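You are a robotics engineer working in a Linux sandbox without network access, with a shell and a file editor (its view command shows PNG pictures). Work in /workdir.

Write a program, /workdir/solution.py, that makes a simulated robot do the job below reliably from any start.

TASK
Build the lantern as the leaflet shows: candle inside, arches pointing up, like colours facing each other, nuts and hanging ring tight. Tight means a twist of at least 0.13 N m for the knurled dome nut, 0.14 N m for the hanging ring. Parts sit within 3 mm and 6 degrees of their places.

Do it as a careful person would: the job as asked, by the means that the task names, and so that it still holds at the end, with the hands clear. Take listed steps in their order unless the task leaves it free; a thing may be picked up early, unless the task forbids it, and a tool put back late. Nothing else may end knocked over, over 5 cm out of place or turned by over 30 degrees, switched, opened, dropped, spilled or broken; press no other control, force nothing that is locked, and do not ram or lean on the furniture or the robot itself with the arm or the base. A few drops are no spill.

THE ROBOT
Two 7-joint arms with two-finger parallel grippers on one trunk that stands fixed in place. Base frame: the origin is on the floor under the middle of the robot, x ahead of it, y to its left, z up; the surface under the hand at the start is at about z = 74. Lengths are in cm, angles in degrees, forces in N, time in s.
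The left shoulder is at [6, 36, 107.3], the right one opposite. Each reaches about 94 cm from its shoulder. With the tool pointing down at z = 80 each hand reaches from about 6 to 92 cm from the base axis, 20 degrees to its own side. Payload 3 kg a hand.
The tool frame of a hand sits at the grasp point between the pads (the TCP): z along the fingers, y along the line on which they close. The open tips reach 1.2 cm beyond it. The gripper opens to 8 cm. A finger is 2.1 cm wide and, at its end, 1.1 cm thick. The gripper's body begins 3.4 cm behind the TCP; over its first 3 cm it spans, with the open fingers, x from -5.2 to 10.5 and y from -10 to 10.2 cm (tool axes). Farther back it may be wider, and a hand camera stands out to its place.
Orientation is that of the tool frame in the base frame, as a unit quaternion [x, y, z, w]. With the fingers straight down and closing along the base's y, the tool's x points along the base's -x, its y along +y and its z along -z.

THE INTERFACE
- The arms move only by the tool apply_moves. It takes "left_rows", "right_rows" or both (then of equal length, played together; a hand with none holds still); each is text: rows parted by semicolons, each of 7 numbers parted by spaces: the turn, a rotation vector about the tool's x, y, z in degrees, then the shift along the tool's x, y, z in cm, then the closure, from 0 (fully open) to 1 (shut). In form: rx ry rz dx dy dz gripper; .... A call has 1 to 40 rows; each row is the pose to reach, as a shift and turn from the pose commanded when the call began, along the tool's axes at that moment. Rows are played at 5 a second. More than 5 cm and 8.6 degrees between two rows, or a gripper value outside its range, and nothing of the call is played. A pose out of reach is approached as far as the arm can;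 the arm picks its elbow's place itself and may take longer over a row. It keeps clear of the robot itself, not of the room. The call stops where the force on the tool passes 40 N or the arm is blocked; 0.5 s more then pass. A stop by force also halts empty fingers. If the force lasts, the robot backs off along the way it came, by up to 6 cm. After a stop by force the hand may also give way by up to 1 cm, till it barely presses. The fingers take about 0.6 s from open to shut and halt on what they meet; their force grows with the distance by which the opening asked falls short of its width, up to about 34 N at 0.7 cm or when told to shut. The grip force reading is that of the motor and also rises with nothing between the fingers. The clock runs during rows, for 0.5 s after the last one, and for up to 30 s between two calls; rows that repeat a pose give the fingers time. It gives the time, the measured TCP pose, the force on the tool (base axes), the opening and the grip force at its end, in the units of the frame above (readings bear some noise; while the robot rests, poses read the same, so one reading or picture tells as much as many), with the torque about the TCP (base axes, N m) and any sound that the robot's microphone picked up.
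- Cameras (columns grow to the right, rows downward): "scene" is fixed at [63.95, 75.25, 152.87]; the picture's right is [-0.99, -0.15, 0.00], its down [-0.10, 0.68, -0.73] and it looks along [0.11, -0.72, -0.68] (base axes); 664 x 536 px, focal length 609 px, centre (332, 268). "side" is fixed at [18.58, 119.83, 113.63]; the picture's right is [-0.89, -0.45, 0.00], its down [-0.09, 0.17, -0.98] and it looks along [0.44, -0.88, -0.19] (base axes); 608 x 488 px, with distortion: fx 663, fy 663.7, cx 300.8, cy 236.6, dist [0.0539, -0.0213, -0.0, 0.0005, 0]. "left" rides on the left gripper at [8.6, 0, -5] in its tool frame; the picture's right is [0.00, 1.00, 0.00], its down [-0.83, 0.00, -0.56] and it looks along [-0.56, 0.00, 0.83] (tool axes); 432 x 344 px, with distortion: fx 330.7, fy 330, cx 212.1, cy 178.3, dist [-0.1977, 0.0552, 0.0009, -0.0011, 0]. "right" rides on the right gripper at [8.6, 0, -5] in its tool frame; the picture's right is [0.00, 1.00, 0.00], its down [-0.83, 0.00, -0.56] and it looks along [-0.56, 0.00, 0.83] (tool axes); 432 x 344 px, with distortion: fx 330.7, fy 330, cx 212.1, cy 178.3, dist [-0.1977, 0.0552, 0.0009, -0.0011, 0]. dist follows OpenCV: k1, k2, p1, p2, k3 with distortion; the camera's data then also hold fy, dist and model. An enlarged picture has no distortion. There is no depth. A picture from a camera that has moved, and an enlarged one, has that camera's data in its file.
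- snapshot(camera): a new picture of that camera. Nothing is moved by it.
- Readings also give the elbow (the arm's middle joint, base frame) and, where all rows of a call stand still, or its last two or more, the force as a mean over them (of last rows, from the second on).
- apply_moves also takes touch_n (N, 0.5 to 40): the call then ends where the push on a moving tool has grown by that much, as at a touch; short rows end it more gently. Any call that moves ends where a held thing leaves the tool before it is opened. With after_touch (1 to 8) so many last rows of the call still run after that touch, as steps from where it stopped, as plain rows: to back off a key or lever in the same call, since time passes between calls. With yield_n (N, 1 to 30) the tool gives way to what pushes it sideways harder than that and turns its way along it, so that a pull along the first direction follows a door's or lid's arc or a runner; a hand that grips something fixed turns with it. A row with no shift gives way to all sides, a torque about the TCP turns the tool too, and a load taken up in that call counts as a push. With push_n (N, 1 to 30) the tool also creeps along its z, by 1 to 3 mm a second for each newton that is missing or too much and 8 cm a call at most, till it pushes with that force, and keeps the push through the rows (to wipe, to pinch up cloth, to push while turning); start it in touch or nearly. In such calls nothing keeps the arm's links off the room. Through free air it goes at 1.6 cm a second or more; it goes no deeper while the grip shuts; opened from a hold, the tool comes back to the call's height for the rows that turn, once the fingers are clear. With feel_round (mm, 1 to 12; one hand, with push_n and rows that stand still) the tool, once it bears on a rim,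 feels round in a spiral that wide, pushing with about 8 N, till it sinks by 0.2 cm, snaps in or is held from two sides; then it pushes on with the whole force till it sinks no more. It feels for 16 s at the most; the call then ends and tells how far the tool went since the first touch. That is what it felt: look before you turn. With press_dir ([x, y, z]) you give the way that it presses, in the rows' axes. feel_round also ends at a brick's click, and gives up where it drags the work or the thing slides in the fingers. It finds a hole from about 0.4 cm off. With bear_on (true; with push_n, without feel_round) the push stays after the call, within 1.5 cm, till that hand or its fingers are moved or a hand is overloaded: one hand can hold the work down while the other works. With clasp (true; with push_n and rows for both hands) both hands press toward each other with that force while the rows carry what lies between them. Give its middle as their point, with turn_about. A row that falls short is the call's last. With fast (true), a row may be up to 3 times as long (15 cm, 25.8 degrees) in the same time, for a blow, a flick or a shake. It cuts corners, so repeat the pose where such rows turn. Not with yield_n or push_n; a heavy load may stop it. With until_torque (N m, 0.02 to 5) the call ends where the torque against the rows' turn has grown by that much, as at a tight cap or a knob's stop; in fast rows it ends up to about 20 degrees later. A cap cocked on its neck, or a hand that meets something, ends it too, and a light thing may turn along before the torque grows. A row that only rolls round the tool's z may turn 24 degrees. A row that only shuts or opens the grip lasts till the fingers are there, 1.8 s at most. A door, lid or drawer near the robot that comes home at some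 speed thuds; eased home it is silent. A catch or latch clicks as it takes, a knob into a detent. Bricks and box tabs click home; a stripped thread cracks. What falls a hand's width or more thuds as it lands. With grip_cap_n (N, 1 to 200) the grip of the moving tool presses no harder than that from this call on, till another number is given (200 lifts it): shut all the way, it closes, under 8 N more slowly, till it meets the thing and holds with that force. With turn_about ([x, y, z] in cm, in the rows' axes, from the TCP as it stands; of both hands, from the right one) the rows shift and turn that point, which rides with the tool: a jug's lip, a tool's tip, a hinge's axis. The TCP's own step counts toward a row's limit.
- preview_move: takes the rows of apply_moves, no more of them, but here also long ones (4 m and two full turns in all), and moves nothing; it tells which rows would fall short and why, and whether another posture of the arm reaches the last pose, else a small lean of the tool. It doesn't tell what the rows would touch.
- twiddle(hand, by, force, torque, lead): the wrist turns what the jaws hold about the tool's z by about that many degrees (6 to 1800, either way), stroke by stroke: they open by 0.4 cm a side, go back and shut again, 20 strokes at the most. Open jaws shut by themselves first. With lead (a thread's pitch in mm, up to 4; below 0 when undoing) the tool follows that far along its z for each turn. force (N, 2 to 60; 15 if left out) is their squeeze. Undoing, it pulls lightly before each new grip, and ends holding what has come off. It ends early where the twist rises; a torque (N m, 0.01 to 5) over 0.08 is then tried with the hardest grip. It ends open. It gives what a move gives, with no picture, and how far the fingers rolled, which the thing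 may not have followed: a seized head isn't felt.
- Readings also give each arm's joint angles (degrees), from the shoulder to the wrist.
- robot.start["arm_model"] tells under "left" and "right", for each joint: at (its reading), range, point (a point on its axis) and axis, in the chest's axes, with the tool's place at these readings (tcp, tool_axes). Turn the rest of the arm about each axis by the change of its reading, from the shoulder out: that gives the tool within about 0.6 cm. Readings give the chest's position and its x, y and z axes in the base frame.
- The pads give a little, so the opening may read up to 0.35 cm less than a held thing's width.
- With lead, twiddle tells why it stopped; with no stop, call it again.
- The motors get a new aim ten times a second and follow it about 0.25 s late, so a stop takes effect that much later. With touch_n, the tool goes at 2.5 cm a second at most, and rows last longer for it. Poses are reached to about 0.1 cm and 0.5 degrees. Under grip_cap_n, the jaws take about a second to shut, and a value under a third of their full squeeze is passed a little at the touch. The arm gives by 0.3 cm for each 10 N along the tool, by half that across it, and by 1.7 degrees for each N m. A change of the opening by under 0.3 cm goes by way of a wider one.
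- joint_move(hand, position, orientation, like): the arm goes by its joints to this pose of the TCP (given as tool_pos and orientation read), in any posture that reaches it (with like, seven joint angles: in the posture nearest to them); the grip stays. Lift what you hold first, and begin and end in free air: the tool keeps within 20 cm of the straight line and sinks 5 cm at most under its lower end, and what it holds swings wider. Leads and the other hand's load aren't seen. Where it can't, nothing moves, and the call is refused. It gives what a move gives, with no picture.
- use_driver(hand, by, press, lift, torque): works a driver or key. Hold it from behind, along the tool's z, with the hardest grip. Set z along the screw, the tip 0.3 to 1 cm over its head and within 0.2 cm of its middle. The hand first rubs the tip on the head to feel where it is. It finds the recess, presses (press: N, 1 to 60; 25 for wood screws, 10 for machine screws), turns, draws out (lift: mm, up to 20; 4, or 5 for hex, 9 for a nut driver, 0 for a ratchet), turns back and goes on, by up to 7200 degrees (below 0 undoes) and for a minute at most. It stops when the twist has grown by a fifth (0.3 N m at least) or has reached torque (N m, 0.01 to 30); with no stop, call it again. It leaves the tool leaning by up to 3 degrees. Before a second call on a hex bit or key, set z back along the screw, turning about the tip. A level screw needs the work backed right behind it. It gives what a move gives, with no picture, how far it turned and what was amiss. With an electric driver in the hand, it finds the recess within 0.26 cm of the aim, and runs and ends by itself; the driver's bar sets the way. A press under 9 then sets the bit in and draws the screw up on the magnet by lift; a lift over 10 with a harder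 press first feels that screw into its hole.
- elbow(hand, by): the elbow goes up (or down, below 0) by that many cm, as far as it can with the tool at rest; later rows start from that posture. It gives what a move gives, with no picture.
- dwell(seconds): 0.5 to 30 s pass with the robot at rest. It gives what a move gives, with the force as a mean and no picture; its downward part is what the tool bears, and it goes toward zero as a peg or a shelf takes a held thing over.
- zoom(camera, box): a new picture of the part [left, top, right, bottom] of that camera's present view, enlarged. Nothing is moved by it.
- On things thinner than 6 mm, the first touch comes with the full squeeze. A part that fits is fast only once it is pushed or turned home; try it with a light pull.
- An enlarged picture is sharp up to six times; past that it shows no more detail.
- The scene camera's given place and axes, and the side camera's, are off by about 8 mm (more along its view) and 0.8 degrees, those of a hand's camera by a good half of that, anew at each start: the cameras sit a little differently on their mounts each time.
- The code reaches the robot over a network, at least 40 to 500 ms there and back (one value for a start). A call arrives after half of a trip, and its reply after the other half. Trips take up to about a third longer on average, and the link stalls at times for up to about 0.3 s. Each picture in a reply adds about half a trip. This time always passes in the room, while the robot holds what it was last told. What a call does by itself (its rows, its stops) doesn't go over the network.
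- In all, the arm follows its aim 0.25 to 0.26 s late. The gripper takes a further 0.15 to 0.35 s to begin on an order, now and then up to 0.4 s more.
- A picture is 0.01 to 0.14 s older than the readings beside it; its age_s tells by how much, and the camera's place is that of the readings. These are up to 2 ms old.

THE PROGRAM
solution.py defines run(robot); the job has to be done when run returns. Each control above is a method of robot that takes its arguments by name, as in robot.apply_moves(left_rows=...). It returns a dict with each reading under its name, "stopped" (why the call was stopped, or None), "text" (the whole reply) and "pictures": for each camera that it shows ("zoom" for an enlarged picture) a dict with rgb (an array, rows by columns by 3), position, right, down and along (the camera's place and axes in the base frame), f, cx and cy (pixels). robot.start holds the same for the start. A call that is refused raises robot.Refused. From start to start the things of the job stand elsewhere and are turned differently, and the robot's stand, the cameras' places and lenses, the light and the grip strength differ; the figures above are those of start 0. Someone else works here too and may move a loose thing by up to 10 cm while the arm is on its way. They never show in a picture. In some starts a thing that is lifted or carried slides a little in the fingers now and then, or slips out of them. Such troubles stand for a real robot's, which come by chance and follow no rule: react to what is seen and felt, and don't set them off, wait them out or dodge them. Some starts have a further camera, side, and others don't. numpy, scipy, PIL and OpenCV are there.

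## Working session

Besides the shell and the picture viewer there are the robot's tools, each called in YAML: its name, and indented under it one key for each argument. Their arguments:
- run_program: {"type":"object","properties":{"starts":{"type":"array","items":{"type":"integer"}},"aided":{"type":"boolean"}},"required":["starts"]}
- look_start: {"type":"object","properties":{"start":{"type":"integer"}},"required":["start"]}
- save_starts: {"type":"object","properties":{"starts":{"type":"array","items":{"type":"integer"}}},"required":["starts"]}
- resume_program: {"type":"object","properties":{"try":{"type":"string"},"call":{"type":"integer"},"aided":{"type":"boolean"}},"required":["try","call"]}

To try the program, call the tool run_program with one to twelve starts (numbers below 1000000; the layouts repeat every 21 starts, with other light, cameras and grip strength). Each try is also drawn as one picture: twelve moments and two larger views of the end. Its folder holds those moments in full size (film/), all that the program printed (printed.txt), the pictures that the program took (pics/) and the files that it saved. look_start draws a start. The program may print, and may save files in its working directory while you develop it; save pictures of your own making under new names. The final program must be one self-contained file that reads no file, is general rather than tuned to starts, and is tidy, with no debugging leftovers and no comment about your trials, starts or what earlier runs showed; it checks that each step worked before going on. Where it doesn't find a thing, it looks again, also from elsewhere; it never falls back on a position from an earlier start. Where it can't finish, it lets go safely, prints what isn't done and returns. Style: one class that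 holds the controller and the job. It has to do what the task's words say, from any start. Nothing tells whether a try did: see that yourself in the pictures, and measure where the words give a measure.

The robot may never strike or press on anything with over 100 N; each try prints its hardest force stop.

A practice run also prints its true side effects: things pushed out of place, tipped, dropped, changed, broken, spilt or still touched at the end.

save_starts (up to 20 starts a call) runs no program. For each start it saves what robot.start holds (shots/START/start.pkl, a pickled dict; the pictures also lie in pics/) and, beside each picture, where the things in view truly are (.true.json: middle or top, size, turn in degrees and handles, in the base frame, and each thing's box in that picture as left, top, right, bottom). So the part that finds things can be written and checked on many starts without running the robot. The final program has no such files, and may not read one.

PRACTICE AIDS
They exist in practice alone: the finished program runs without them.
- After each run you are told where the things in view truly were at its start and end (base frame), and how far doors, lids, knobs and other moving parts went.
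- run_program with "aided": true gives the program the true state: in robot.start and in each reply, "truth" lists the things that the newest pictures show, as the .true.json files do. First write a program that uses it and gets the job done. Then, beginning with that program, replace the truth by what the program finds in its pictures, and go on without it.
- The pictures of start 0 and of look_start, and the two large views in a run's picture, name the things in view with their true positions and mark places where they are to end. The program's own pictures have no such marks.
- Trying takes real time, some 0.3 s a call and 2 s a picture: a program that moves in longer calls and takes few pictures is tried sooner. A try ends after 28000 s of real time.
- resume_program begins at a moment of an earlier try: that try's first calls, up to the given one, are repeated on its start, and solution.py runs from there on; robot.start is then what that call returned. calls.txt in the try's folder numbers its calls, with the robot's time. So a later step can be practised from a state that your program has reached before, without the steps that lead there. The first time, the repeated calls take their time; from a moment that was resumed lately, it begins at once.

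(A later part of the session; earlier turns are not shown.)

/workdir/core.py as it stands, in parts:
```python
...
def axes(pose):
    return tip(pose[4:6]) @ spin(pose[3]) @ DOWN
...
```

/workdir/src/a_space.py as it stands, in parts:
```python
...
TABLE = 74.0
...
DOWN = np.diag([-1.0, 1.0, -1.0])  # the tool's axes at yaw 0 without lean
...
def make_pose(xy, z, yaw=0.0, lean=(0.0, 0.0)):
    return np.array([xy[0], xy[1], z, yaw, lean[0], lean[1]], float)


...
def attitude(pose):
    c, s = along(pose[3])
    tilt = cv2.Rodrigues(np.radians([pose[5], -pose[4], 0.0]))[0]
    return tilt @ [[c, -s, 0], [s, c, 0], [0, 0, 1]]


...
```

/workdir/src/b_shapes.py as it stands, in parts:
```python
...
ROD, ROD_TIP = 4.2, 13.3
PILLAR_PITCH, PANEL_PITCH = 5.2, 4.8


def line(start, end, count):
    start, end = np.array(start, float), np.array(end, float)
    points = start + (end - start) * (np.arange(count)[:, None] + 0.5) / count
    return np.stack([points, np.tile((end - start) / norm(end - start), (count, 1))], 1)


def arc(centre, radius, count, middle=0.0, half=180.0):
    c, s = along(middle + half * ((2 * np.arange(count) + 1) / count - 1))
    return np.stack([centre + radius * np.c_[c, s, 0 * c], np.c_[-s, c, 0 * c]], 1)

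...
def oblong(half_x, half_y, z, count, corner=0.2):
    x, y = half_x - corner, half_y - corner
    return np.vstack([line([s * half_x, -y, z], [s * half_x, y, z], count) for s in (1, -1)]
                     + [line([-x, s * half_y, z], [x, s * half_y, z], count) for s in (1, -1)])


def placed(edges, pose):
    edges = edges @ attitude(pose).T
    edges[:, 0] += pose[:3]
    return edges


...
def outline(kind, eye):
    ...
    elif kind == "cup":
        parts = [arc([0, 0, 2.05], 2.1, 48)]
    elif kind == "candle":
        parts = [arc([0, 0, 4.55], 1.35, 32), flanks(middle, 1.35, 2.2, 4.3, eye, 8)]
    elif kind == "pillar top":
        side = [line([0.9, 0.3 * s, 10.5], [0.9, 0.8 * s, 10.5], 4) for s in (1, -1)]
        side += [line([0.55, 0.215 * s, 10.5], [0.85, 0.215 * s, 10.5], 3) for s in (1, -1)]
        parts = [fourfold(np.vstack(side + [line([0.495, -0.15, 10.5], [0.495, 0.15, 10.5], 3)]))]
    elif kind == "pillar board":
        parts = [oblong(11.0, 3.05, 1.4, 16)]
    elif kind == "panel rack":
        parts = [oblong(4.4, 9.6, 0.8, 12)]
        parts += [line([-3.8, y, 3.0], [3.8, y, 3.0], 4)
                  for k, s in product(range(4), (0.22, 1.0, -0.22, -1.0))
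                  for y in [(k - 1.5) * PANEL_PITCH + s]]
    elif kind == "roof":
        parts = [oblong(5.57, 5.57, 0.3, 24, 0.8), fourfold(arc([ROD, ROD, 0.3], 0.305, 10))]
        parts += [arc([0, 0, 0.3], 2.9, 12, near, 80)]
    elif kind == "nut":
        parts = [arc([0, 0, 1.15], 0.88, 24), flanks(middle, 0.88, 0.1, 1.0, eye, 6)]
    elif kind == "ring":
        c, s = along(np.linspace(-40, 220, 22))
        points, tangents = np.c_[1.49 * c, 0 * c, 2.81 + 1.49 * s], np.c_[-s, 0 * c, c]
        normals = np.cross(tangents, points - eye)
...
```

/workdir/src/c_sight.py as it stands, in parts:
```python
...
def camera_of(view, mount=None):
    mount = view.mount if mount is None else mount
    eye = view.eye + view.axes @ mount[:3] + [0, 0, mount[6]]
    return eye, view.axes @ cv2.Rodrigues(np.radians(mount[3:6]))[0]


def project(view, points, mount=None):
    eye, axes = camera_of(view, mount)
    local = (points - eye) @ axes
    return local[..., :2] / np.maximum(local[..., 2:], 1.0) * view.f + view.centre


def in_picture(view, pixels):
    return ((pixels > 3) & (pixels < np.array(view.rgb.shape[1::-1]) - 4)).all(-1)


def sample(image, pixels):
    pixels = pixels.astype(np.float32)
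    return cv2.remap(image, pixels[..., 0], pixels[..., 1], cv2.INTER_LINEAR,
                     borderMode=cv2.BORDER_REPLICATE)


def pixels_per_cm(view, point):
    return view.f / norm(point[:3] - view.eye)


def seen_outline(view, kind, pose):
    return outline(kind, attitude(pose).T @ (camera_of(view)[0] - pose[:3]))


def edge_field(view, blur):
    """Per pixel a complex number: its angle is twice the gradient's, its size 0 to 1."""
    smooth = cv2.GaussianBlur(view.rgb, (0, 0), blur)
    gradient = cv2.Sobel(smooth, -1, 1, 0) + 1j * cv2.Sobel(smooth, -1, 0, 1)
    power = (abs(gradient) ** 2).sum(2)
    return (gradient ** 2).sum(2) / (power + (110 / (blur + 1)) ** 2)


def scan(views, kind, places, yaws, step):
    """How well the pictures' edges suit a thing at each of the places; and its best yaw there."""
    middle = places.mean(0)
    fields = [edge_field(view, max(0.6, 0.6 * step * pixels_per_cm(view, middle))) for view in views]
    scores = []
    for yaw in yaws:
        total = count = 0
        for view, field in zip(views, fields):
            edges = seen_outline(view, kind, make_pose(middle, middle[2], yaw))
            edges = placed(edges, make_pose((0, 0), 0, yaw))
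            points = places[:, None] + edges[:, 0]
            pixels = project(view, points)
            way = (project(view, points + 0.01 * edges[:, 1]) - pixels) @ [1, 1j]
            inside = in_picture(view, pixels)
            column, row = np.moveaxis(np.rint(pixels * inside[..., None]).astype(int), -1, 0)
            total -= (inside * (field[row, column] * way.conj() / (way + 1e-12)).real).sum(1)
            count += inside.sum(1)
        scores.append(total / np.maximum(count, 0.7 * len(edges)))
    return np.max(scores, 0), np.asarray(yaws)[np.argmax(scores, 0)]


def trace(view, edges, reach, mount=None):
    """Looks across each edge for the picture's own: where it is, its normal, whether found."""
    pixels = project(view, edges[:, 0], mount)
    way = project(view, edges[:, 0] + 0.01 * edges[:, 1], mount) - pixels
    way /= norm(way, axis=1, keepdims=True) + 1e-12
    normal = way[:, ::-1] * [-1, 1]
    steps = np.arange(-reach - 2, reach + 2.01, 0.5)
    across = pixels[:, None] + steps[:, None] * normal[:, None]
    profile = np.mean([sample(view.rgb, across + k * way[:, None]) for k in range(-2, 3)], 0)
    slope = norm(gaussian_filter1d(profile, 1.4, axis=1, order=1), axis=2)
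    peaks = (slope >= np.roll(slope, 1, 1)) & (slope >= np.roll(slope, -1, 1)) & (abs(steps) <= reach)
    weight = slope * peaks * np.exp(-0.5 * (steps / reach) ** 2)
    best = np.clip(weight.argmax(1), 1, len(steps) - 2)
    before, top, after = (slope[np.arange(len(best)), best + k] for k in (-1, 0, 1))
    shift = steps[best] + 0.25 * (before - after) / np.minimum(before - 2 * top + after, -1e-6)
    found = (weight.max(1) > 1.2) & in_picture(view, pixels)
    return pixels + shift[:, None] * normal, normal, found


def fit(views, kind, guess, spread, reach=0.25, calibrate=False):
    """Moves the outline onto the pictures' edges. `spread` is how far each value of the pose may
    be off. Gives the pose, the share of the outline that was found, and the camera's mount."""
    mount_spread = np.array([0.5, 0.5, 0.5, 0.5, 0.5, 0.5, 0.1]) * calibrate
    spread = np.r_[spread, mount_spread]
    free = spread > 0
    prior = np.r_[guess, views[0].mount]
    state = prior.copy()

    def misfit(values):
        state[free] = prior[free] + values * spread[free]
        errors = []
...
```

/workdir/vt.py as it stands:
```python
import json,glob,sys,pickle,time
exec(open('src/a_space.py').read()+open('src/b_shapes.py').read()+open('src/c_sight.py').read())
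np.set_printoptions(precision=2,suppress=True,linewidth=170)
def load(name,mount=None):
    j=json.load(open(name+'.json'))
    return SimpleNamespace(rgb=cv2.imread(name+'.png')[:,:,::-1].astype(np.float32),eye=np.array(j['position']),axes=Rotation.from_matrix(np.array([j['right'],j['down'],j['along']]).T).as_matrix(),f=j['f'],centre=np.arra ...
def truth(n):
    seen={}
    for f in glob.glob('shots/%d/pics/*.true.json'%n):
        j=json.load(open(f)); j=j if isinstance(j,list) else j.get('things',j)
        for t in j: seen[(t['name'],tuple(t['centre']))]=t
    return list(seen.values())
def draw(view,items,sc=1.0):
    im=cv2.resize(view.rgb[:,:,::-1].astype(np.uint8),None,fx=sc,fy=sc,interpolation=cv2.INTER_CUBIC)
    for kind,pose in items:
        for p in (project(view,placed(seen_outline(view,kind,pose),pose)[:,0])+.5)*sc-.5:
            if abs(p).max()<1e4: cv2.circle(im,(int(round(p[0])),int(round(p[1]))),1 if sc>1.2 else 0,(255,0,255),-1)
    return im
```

```bash
cd /workdir; cat > c2.py <<'E'
from vt import *
for n in range(21):
    t=[t for t in truth(n) if 'base' in t['name']][0]; s=pickle.load(open('shots/%d/start.pkl'%n,'rb'))
    v=load('data/%d/rC1'%n); p=np.array(v.j['pose']); R=attitude(p)@DOWN
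    print(n,t['foot_top_z'],s['chest position'],s['arm_model']['left']['point'][0],R.T@(v.eye-p[:3]),R.T@v.axes[:,2]*100,'f',round(v.f),v.rgb.shape,round(s['pictures']['right']['f']),s['pictures']['right']['rgb'].shape[:2], p[4:])
E
python3 c2.py
```

```text
0 [74.0, 87.3] [0.0, 0.0, 107.3] [6.0, 36.0, 0.0] [ 8.6   0.03 -4.84] [-56.03  -0.06  82.83] f 474 (343, 432, 3) 331 (344, 432) [-0.17  0.19]
1 [74.0, 87.3] [-0.01, 0.01, 107.29] [6.0, 36.0, 0.0] [ 8.57  0.02 -4.94] [-56.24  -0.05  82.68] f 477 (343, 432, 3) 331 (344, 432) [-0.06  0.22]
2 [74.0, 87.3] [0.02, 0.02, 107.31] [6.0, 36.0, 0.0] [ 8.63 -0.   -4.92] [-56.19  -0.01  82.72] f 477 (343, 432, 3) 331 (344, 432) [0.22 0.06]
3 [74.0, 87.3] [-0.01, -0.01, 107.29] [6.0, 36.0, 0.0] [ 8.64 -0.03 -4.94] [-56.28  -0.05  82.66] f 472 (343, 432, 3) 331 (344, 432) [ 0.06 -0.22]
4 [74.0, 87.3] [-0.01, 0.01, 107.31] [6.0, 36.0, 0.0] [ 8.63 -0.   -4.93] [-56.14  -0.22  82.76] f 477 (343, 432, 3) 331 (344, 432) [-0.09  0.33]
5 [74.0, 87.3] [-0.01, 0.01, 107.28] [6.0, 36.0, 0.0] [ 8.64 -0.04 -4.93] [-56.52  -0.01  82.49] f 476 (343, 432, 3) 331 (344, 432) [ 0.06 -0.22]
6 [74.0, 87.3] [-0.0, -0.01, 107.29] [6.0, 36.0, 0.0] [ 8.58  0.03 -4.88] [-56.14  -0.11  82.75] f 476 (343, 432, 3) 331 (344, 432) [ 0.03 -0.11]
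7 [74.0, 87.3] [-0.01, -0.0, 107.3] [6.0, 36.0, 0.0] [ 8.63 -0.01 -4.99] [-56.18  -0.12  82.73] f 474 (343, 432, 3) 331 (344, 432) [0.11 0.03]
8 [74.0, 87.3] [-0.0, 0.01, 107.31] [6.0, 36.0, 0.0] [ 8.38  0.01 -4.59] [-56.19  -0.09  82.72] f 476 (343, 432, 3) 331 (344, 432) [0. 0.]
9 [74.0, 87.3] [-0.0, -0.0, 107.3] [6.0, 36.0, 0.0] [ 8.62  0.   -4.95] [-56.32  -0.21  82.63] f 479 (343, 432, 3) 331 (344, 432) [0.11 0.03]
10 [74.0, 87.3] [-0.01, 0.02, 107.3] [6.0, 36.0, 0.0] [ 8.63  0.   -4.91] [-56.19  -0.26  82.72] f 474 (343, 432, 3) 331 (344, 432) [ 0.14 -0.08]
11 [74.0, 87.3] [-0.0, 0.01, 107.3] [6.0, 36.0, 0.0] [ 8.6   0.05 -4.9 ] [-56.2   -0.25  82.71] f 474 (343, 432, 3) 331 (344, 432) [0.08 0.14]
12 [74.0, 87.3] [0.0, 0.01, 107.29] [6.0, 36.0, 0.0] [ 8.64 -0.04 -4.89] [-56.37   0.11  82.59] f 477 (343, 432, 3) 331 (344, 432) [-0.14  0.08]
13 [74.0, 87.3] [0.01, 0.0, 107.29] [6.0, 36.0, 0.0] [ 8.65 -0.04 -4.94] [-56.18   0.08  82.73] f 476 (343, 432, 3) 331 (344, 432) [-0.08 -0.14]
14 [74.0, 87.3] [0.01, 0.01, 107.29] [6.0, 36.0, 0.0] [ 8.63 -0.04 -4.99] [-56.25   0.15  82.68] f 476 (343, 432, 3) 331 (344, 432) [ 0.03 -0.11]
15 [74.0, 87.3] [-0.01, 0.01, 107.31] [6.0, 36.0, 0.0] [ 8.67  0.02 -4.95] [-56.17  -0.22  82.74] f 474 (343, 432, 3) 331 (344, 432) [-0.25  0.05]
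16 [74.0, 87.3] [0.0, -0.01, 107.3] [6.0, 36.0, 0.0] [ 8.63 -0.   -4.95] [-56.52   0.    82.49] f 474 (343, 432, 3) 331 (344, 432) [-0.08 -0.14]
17 [74.0, 87.3] [-0.01, 0.01, 107.31] [6.0, 36.0, 0.0] [ 8.61 -0.02 -4.94] [-56.11  -0.12  82.77] f 477 (343, 432, 3) 331 (344, 432) [0.08 0.14]
18 [74.0, 87.3] [-0.0, 0.01, 107.29] [6.0, 36.0, 0.0] [ 8.36  0.01 -4.56] [-56.11  -0.07  82.77] f 476 (343, 432, 3) 331 (344, 432) [ 0.03 -0.11]
19 [74.0, 87.3] [-0.01, 0.0, 107.3] [6.0, 36.0, 0.0] [ 8.64  0.03 -4.98] [-56.22  -0.16  82.7 ] f 477 (343, 432, 3) 331 (344, 432) [0. 0.]
20 [74.0, 87.3] [-0.0, 0.01, 107.31] [6.0, 36.0, 0.0] [ 8.6   0.02 -4.95] [-56.13  -0.12  82.76] f 476 (343, 432, 3) 331 (344, 432) [ 0.17 -0.19]
```

```bash
cd /workdir; sed -i 's/0.5, 0.5, 0.5, 0.5, 0.5, 0.5, 0.1\]/0.5, 0.5, 0.5, 0.5, 0.5, 0.5, ZS]/' src/c_sight.py; cat > c1.py <<'E'
import vt
from vt import *
vt.ZS=float(sys.argv[1])
M={}
for n in range(0,21,int(sys.argv[2])):
    t=[t for t in truth(n) if 'base' in t['name']]
    g0=make_pose(t[0]['centre'],74,t[0]['yaw'])
    out=[]
    for h in 'rl':
        vs=[load('data/%d/%s%s'%(n,h,i)) for i in ('C0','C1','C2','C3','S1','S2')]
        p,s,m=fit(vs,'base',g0,[2,2,0,5,0,0],reach=0.9,calibrate=True)
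        for v in vs: v.mount=m
        p,s,m=fit(vs,'base',p,[2,2,0,5,0,0],reach=0.3,calibrate=True)
        M[n,h]=m; out.append(p)
        for v in vs: v.mount=m
        per=np.array([fit([v],'base',p,[2,2,2,5,0,0],reach=.1)[0]-p for v in vs])
        print(n,h,(p-g0)[[0,1,3]],'%.2f'%s,'z%.2f'%m[6],'sd',per[:4,:4].std(0),'S2',per[5,:4],end=' | ')
    print((out[0]-out[1])[[0,1,3]])
pickle.dump(M,open('mounts.pkl','wb'))
E
python3 c1.py 0.3 3;  python3 c1.py 0 1 | sed 's/.*| //' | tr '\n' ' '
```

```text
0 r [-0.05  0.04  0.07] 0.93 z0.07 sd [0.02 0.04 0.04 0.02] S2 [-0.01  0.01  0.   -0.1 ] | 0 l [-0.03  0.06  0.13] 0.95 z-0.02 sd [0.02 0.01 0.05 0.03] S2 [0.01 0.09 0.12 0.01] | [-0.02 -0.02 -0.06]
3 r [ 0.02 -0.09  0.37] 0.89 z0.12 sd [0.03 0.05 0.08 0.03] S2 [-0.   -0.05  0.04  0.03] | 3 l [ 0.03 -0.05  0.18] 0.86 z0.14 sd [0.02 0.03 0.08 0.07] S2 [0.01 0.14 0.17 0.01] | [-0.01 -0.04  0.19]
6 r [ 0.01 -0.03 -0.1 ] 0.92 z0.18 sd [0.01 0.03 0.08 0.03] S2 [-0.01  0.   -0.02 -0.01] | 6 l [-0.01 -0.03 -0.28] 0.89 z0.09 sd [0.04 0.02 0.06 0.05] S2 [-0.03  0.19  0.29  0.  ] | [ 0.02 -0.    0.18]
9 r [ 0.03  0.02 -0.32] 0.89 z0.11 sd [0.01 0.05 0.07 0.03] S2 [-0.01 -0.02  0.04 -0.03] | 9 l [ 0.    0.04 -0.37] 0.92 z0.00 sd [0.02 0.01 0.06 0.04] S2 [ 0.    0.09  0.11 -0.05] | [ 0.03 -0.02  0.05]
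12 r [-0.01 -0.03 -0.34] 0.91 z0.02 sd [0.01 0.02 0.11 0.03] S2 [-0.   -0.05  0.08  0.06] | 12 l [ 0.   -0.05 -0.21] 0.92 z-0.02 sd [0.04 0.02 0.11 0.03] S2 [-0.03  0.1   0.14  0.02] | [-0.01  0.02 -0.12]
15 r [-0.03 -0.12 -0.46] 0.88 z0.05 sd [0.01 0.04 0.1  0.06] S2 [-0.02 -0.1   0.12  0.09] | 15 l [-0.   -0.08 -0.32] 0.93 z-0.01 sd [0.02 0.02 0.08 0.02] S2 [-0.    0.1   0.22  0.02] | [-0.03 -0.04 -0.14]
18 r [ 0.  -0.   0.6] 0.91 z0.17 sd [0.02 0.03 0.06 0.03] S2 [-0.01  0.02  0.01  0.07] | 18 l [-0.03  0.01  0.57] 0.92 z-0.09 sd [0.03 0.01 0.03 0.04] S2 [-0.05  0.2   0.28 -0.14] | [ 0.03 -0.01  0.03]
[-0.02 -0.02 -0.1 ] [ 0.01 -0.   -0.3 ] [ 0.02 -0.01 -0.36] [-0.02 -0.05 -0.02] [-0.01  0.02 -0.06] [ 0.02  0.03 -0.01] [ 0.02 -0.01 -0.1 ] [ 0.01  0.02 -0.52] [-0.02 -0.01 -0.19] [ 0.02 -0.02 -0.06] [ 0.   -0.03 -0.07] [ 0.01 -0.01  0.08] [-0.01  0.02 -0.12] [ 0.02 -0.02 -0.18] [ 0.03 -0.02 -0.17] [-0.03 -0.04 -0.18] [-0.03  0.02  0.01] [0.   0.01 0.02] [ 0.01 -0.01 -0.03] [-0.02 -0.02 -0.33] [ 0.    0.02 -0.14] 
```

```bash
cd /workdir; sed -i 's/0.5, 0.5, 0.5, 0.5, 0.5, 0.5, ZS\]/0.5, 0.5, 0.5, 0.5, 0.5, 0.5, 0.1]/' src/c_sight.py
cat > src/d_find.py <<'E'
# Per kind: half length, half width and rounding of its footprint, height, angle after which it
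# looks the same (0 if round), and the radius and height of a disc that it surely covers.
KINDS = {name: SimpleNamespace(footprint=row[:3], height=row[3], period=row[4], core=row[5:])
         for name, row in {
             "base": (5.8, 5.8, 0, 2.0, 90, 4.0, 1.6),
             "roof": (5.6, 5.6, 0, 5.0, 90, 4.0, 0.3),
             "pillar board": (11.0, 3.1, 0, 1.4, 180, 2.0, 1.4),
             "panel rack": (4.4, 9.6, 0, 3.0, 180, 3.0, 0.8),
             "cup": (0, 0, 2.1, 2.1, 0, 1.2, 2.0),
             "candle": (0, 0, 1.35, 5.0, 0, 0.8, 4.5),
             "ring": (0.7, 0, 1.1, 4.6, 180, 0.2, 1.2),
             "nut": (0, 0, 0.9, 2.0, 0, 0.3, 1.2),
         }.items()}


def grid(xs, ys, z):
    return np.stack(np.meshgrid(xs, ys, [z], indexing="ij"), -1).reshape(-1, 3)


def gap(points, kind, pose):
    """How far the points lie outside a thing's footprint."""
    half_x, half_y, rounding = KINDS[kind].footprint
    local = abs((points[..., :2] - pose[:2]) @ attitude(pose)[:2, :2])
    return norm(np.maximum(local - [half_x, half_y], 0), axis=-1) - rounding


def against_table(view):
    """How much warmer and how much brighter than the table each pixel is."""
    pixels = project(view, grid(np.arange(58, 90), np.arange(-45, 45), TABLE))
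    table = np.median(sample(view.rgb, pixels[None, in_picture(view, pixels)])[0], 0)
    ratio = np.log((cv2.GaussianBlur(view.rgb, (0, 0), 0.7) + 8) / (table + 8))
    return ratio[..., 0] - ratio[..., 2], ratio.mean(2)


def find(views, kind, count, taken):
    """The likeliest places of a kind on the table, outside the things in `taken`."""
    shape, step = KINDS[kind], 0.3
    places = grid(np.arange(53, 98, step), np.arange(-50, 55, step), TABLE)
    for other, pose in taken:
        places = places[gap(places, other, pose) > 0.7 * shape.core[0] + 0.4]
    covered = np.zeros(len(places), bool)
    for view in views:
        warmth, brightness = against_table(view)
        mask = ((warmth > 0.3) | (brightness > 0.55)).astype(np.uint8)
        mask = cv2.morphologyEx(mask, cv2.MORPH_CLOSE, np.ones((3, 3), np.uint8))
        depth = cv2.distanceTransform(mask, cv2.DIST_L2, 5) / pixels_per_cm(view, places.mean(0))
        pixels = project(view, places + [0, 0, shape.core[1]])
        inside = in_picture(view, pixels)
        covered[inside] |= depth[tuple(pixels[inside, ::-1].astype(int).T)] > shape.core[0]
    places = places[covered]
    yaws = np.arange(0, shape.period, min(15, 25 / max(shape.footprint))) if shape.period else [0]
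    patches = np.unique(places[:, :2] // 12, axis=0, return_inverse=True)[1].ravel()
    scores, best_yaws = np.zeros(len(places)), np.zeros(len(places))
    for patch in set(patches):
        part = patches == patch
        scores[part], best_yaws[part] = scan(views, kind, places[part], yaws, step)
    results = []
    while len(results) < count and len(places) and scores.max() > 0:
        best = scores.argmax()
        results.append((scores[best], make_pose(places[best], TABLE, best_yaws[best])))
        scores[gap(places, kind, results[-1][1]) < 1.2] = 0
    return results


E
sed -i "s#open('src/c_sight.py').read())#open('src/c_sight.py').read()+open('src/d_find.py').read())#" vt.py
cat > c3.py <<'E'
from vt import *
M=pickle.load(open('mounts.pkl','rb'))
NM={'base':'lantern base','roof':'roof','cup':'cup','nut':'nut','ring':'ring'}
ims=[];W={}
for n in (map(int,sys.argv[1:]) if sys.argv[1:] else range(21)):
    t0=time.time(); vs=[load('data/%d/%sS2'%(n,h),M[n,h]) for h in 'lr']; T=truth(n); taken=[]; s=''
    for kind,c in (('base',1),('roof',1),('pillar board',1),('panel rack',1),('cup',1),('candle',1),('ring',1),('nut',4)):
        r=find(vs,kind,c+1,taken); taken+=[(kind,p) for _,p in r[:c]]
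        tt=[t['centre'][:2] for t in T if (t['name']=='candle' if kind=='candle' else NM.get(kind,'@') in t['name'])]
        if kind in('pillar board','panel rack'):
            tt=[t['centre'][:2] for t in T if kind.split()[0] in t['name'] and 'rack' not in t['name']]; tt=[np.mean(tt,0)] if len(tt)==4 else []
        e=max(min([norm(p[:2]-t) for t in tt]+[9.9]) for _,p in r[:c]) if tt and r else -1
        s+=' %s %.2f/%.2f e%.1f'%(kind[:3],r[c-1][0] if len(r)>=c else 0,r[c][0] if len(r)>c else 0,e)
    print(n,s,'%.0fs'%(time.time()-t0)); W[n]=taken
    ims.append(np.hstack([draw(v,taken)[::-1,::-1] for v in vs]))
pickle.dump(W,open('found.pkl','wb'))
if len(ims)<7: cv2.imwrite('v/c3.png',np.vstack([np.hstack((ims+[ims[0]*0])[i:i+2]) for i in range(0,len(ims),2)]))
E
python3 c3.py
```

```text
Still running in the background as job /tmp/bash_jobs.1000/00f2ffdfed15 (pid 3572).
```

```bash
cat /tmp/bash_jobs.1000/00f2ffdfed15/stdout; kill -- -3572; cd /workdir; timeout 200 python3 -m cProfile -s tottime c3.py 0 | head -24
```

```text
0  bas 0.76/0.37 e0.1 roo 0.82/0.38 e0.1 pil 0.64/0.51 e0.1 pan 0.53/0.25 e3.4 cup 0.91/0.40 e0.1 can 0.90/0.43 e0.1 rin 0.61/0.51 e-1.0 nut 0.53/0.42 e0.2 32s
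         3180810 function calls (3164004 primitive calls) in 32.819 seconds

   Ordered by: internal time

   ncalls  tottime  percall  cumtime  percall filename:lineno(function)
    11586    7.725    0.001    8.320    0.001 <string>:167(project)
      142    6.424    0.045   31.070    0.219 <string>:199(scan)
    20664    4.581    0.000    4.581    0.000 {method 'reduce' of 'numpy.ufunc' objects}
      284    2.072    0.007    6.054    0.021 <string>:191(edge_field)
    46900    1.275    0.000    3.634    0.000 <string>:83(line)
     5798    0.950    0.000    2.554    0.000 <string>:173(in_picture)
    30181    0.652    0.000    0.652    0.000 {Rodrigues}
      568    0.557    0.001    0.557    0.001 {Sobel}
      300    0.554    0.002    0.554    0.002 {GaussianBlur}
    50232    0.552    0.000    0.619    0.000 shape_base.py:380(stack)
    46900    0.531    0.000    0.929    0.000 _shape_base_impl.py:1211(tile)
    17374    0.488    0.000    0.829    0.000 <string>:161(camera_of)
    12807    0.385    0.000    0.880    0.000 <string>:44(attitude)
     6972    0.334    0.000    0.717    0.000 <string>:110(placed)
    52541    0.328    0.000    0.625    0.000 _linalg.py:2623(norm)
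   234311    0.303    0.000    0.303    0.000 {built-in method numpy.array}
     5788    0.252    0.000    5.232    0.001 <string>:120(outline)
     5268    0.228    0.000    0.303    0.000 _index_tricks_impl.py:344(__getitem__)
```

```bash
cd /workdir; python3 - <<'E'
import re
s=open('src/c_sight.py').read()
a=s.index('def edge_field'); b=s.index('def trace')
s=s[:a]+'''def edge_field(view, blur):
    """Per pixel the gradient's direction, doubled and at most 1 long, and a 1 for being there."""
    if blur not in view.fields:
        smooth = cv2.GaussianBlur(view.rgb, (0, 0), blur)
        gradient = cv2.Sobel(smooth, -1, 1, 0) + 1j * cv2.Sobel(smooth, -1, 0, 1)
        field = (gradient ** 2).sum(2) / ((abs(gradient) ** 2).sum(2) + (110 / (blur + 1)) ** 2)
        view.fields[blur] = np.dstack([field.real, field.imag, np.ones(field.shape)]).astype("f4")
    return view.fields[blur]


def scan(views, kind, places, yaws, step):
    """How well the pictures' edges suit a thing at each of the places; and its best yaw there."""
    middle = places.mean(0)
    total, count = np.zeros((2, len(yaws), len(places)))
    for view in views:
        field = edge_field(view, max(0.5, round(1.2 * step * pixels_per_cm(view, middle)) / 2))
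        eye, axes = camera_of(view)
        shifts = ((places - middle) @ axes).astype("f4").T[:, :, None]
        for k, yaw in enumerate(yaws):
            pose = make_pose(middle, middle[2], yaw)
            points, tangents = placed(seen_outline(view, kind, pose), pose).transpose(1, 0, 2)
            way = (project(view, points + 0.01 * tangents) - project(view, points)) @ [1, 1j]
            across = -way / (way.conj() + 1e-12)
            x, y, z = shifts + ((points - eye) @ axes).astype("f4").T[:, None]
            scale, (cx, cy) = float(view.f) / np.maximum(z, 1), view.centre.astype("f4")
            values = cv2.remap(field, x * scale + cx, y * scale + cy, cv2.INTER_LINEAR)
            total[k] += values[..., 0] @ across.real + values[..., 1] @ across.imag
            count[k] += values[..., 2].sum(1)
    scores = total / np.maximum(count, 0.7 * len(points))
    return scores.max(0), np.asarray(yaws)[scores.argmax(0)]


'''+s[b:]
open('src/c_sight.py','w').write(s)
s=open('src/b_shapes.py').read()
a=s.index('def line'); b=s.index('def arc')
s=s[:a]+'''def line(start, end, count):
    way = np.subtract(end, start)
    edges = np.empty((count, 2, 3))
    edges[:, 0] = start + way * (np.arange(count)[:, None] + 0.5) / count
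    edges[:, 1] = way / norm(way)
    return edges


'''+s[b:]
a=s.index('    elif kind == "pillar board"'); b=s.index('    elif kind == "roof"')
s=s[:a]+'''    elif kind == "pillar board":
        top = oblong(0.9, 0.9, 11.9, 2, 0)
        parts = [oblong(11.0, 3.05, 1.4, 14)] + [top + [[x, 0, 0], [0, 0, 0]] for x in PEGS]
    elif kind == "panel rack":
        top = np.vstack([line([-3.65, y, 11.2], [3.65, y, 11.2], 5) for y in (0.15, -0.15)])
        parts = [oblong(4.35, 9.55, 0.8, 14)] + [top + [[0, y, 0], [0, 0, 0]] for y in SLOTS]
'''+s[b:]
s=s.replace("PILLAR_PITCH, PANEL_PITCH = 5.2, 4.8","PEGS = (-7.8, -2.6, 2.6, 7.8)  # along the pillar board\nSLOTS = (-7.2, -2.4, 2.4, 7.2)  # along the panel rack")
open('src/b_shapes.py','w').write(s)
s=open('src/d_find.py').read()
s=s.replace("shape, step = KINDS[kind], 0.3","shape = KINDS[kind]\n    step = 0.4 if shape.core[0] >= 2 else 0.2").replace("// 12","// 20")
s=s.replace("        warmth, brightness = against_table(view)\n        mask = ((warmth > 0.3) | (brightness > 0.55)).astype(np.uint8)\n","        warmth, brightness = against_table(view)\n        mask = (((warmth > 0.3) | (brightness > 0.55)) & ~leaflet_mask(view)).astype(np.uint8)\n")
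s=s.replace('def find(','''def leaflet_mask(view):
    """The pixels of the leaflet: a large, bright and pale patch, with all that is printed on it."""
    warmth, brightness = against_table(view)
    pale = (brightness > 0.5) & (view.rgb.min(2) > 0.7 * view.rgb.max(2))
    mask = np.zeros(pale.shape, np.uint8)
    for contour in cv2.findContours(pale.astype(np.uint8), cv2.RETR_EXTERNAL, cv2.CHAIN_APPROX_SIMPLE)[0]:
        if contour[:, 0, 1].min() == 0 and cv2.contourArea(contour) > 150:
            cv2.fillConvexPoly(mask, cv2.convexHull(contour), 1)
    return mask > 0


def find(''')
open('src/d_find.py','w').write(s)
E
sed -i 's/,j=j)/,j=j,fields={})/' vt.py; timeout 500 python3 -u c3.py 0 4 9 11 14 18
```

```text
0  bas 0.66/0.33 e0.1 roo 0.75/0.37 e0.3 pil 0.61/0.26 e0.2 pan 0.40/0.16 e0.4 cup 0.79/0.29 e0.1 can 0.81/0.40 e0.0 rin 0.54/0.46 e-1.0 nut 0.54/0.42 e0.2 7s
4  bas 0.62/0.33 e0.1 roo 0.76/0.34 e0.1 pil 0.65/0.46 e0.2 pan 0.45/0.43 e0.2 cup 0.85/0.34 e0.0 can 0.93/0.36 e0.2 rin 0.47/0.41 e-1.0 nut 0.63/0.42 e0.1 5s
9  bas 0.64/0.30 e0.1 roo 0.73/0.36 e0.1 pil 0.61/0.45 e0.2 pan 0.44/0.44 e9.9 cup 0.82/0.33 e0.1 can 0.95/0.40 e0.2 rin 0.50/0.49 e-1.0 nut 0.66/0.46 e0.1 6s
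11  bas 0.70/0.37 e0.2 roo 0.70/0.37 e0.2 pil 0.58/0.24 e0.3 pan 0.43/0.15 e0.6 cup 0.85/0.28 e0.1 can 0.88/0.48 e0.1 rin 0.53/0.42 e-1.0 nut 0.69/0.41 e0.1 5s
14  bas 0.66/0.40 e0.1 roo 0.65/0.35 e0.2 pil 0.61/0.19 e0.1 pan 0.51/0.00 e0.3 cup 0.86/0.28 e0.1 can 0.83/0.36 e0.1 rin 0.49/0.39 e-1.0 nut 0.63/0.39 e0.2 3s
18  bas 0.68/0.40 e0.1 roo 0.74/0.42 e0.2 pil 0.55/0.32 e0.1 pan 0.53/0.20 e0.1 cup 0.87/0.30 e0.0 can 0.80/0.30 e0.1 rin 0.44/0.38 e-1.0 nut 0.67/0.41 e0.1 5s
```

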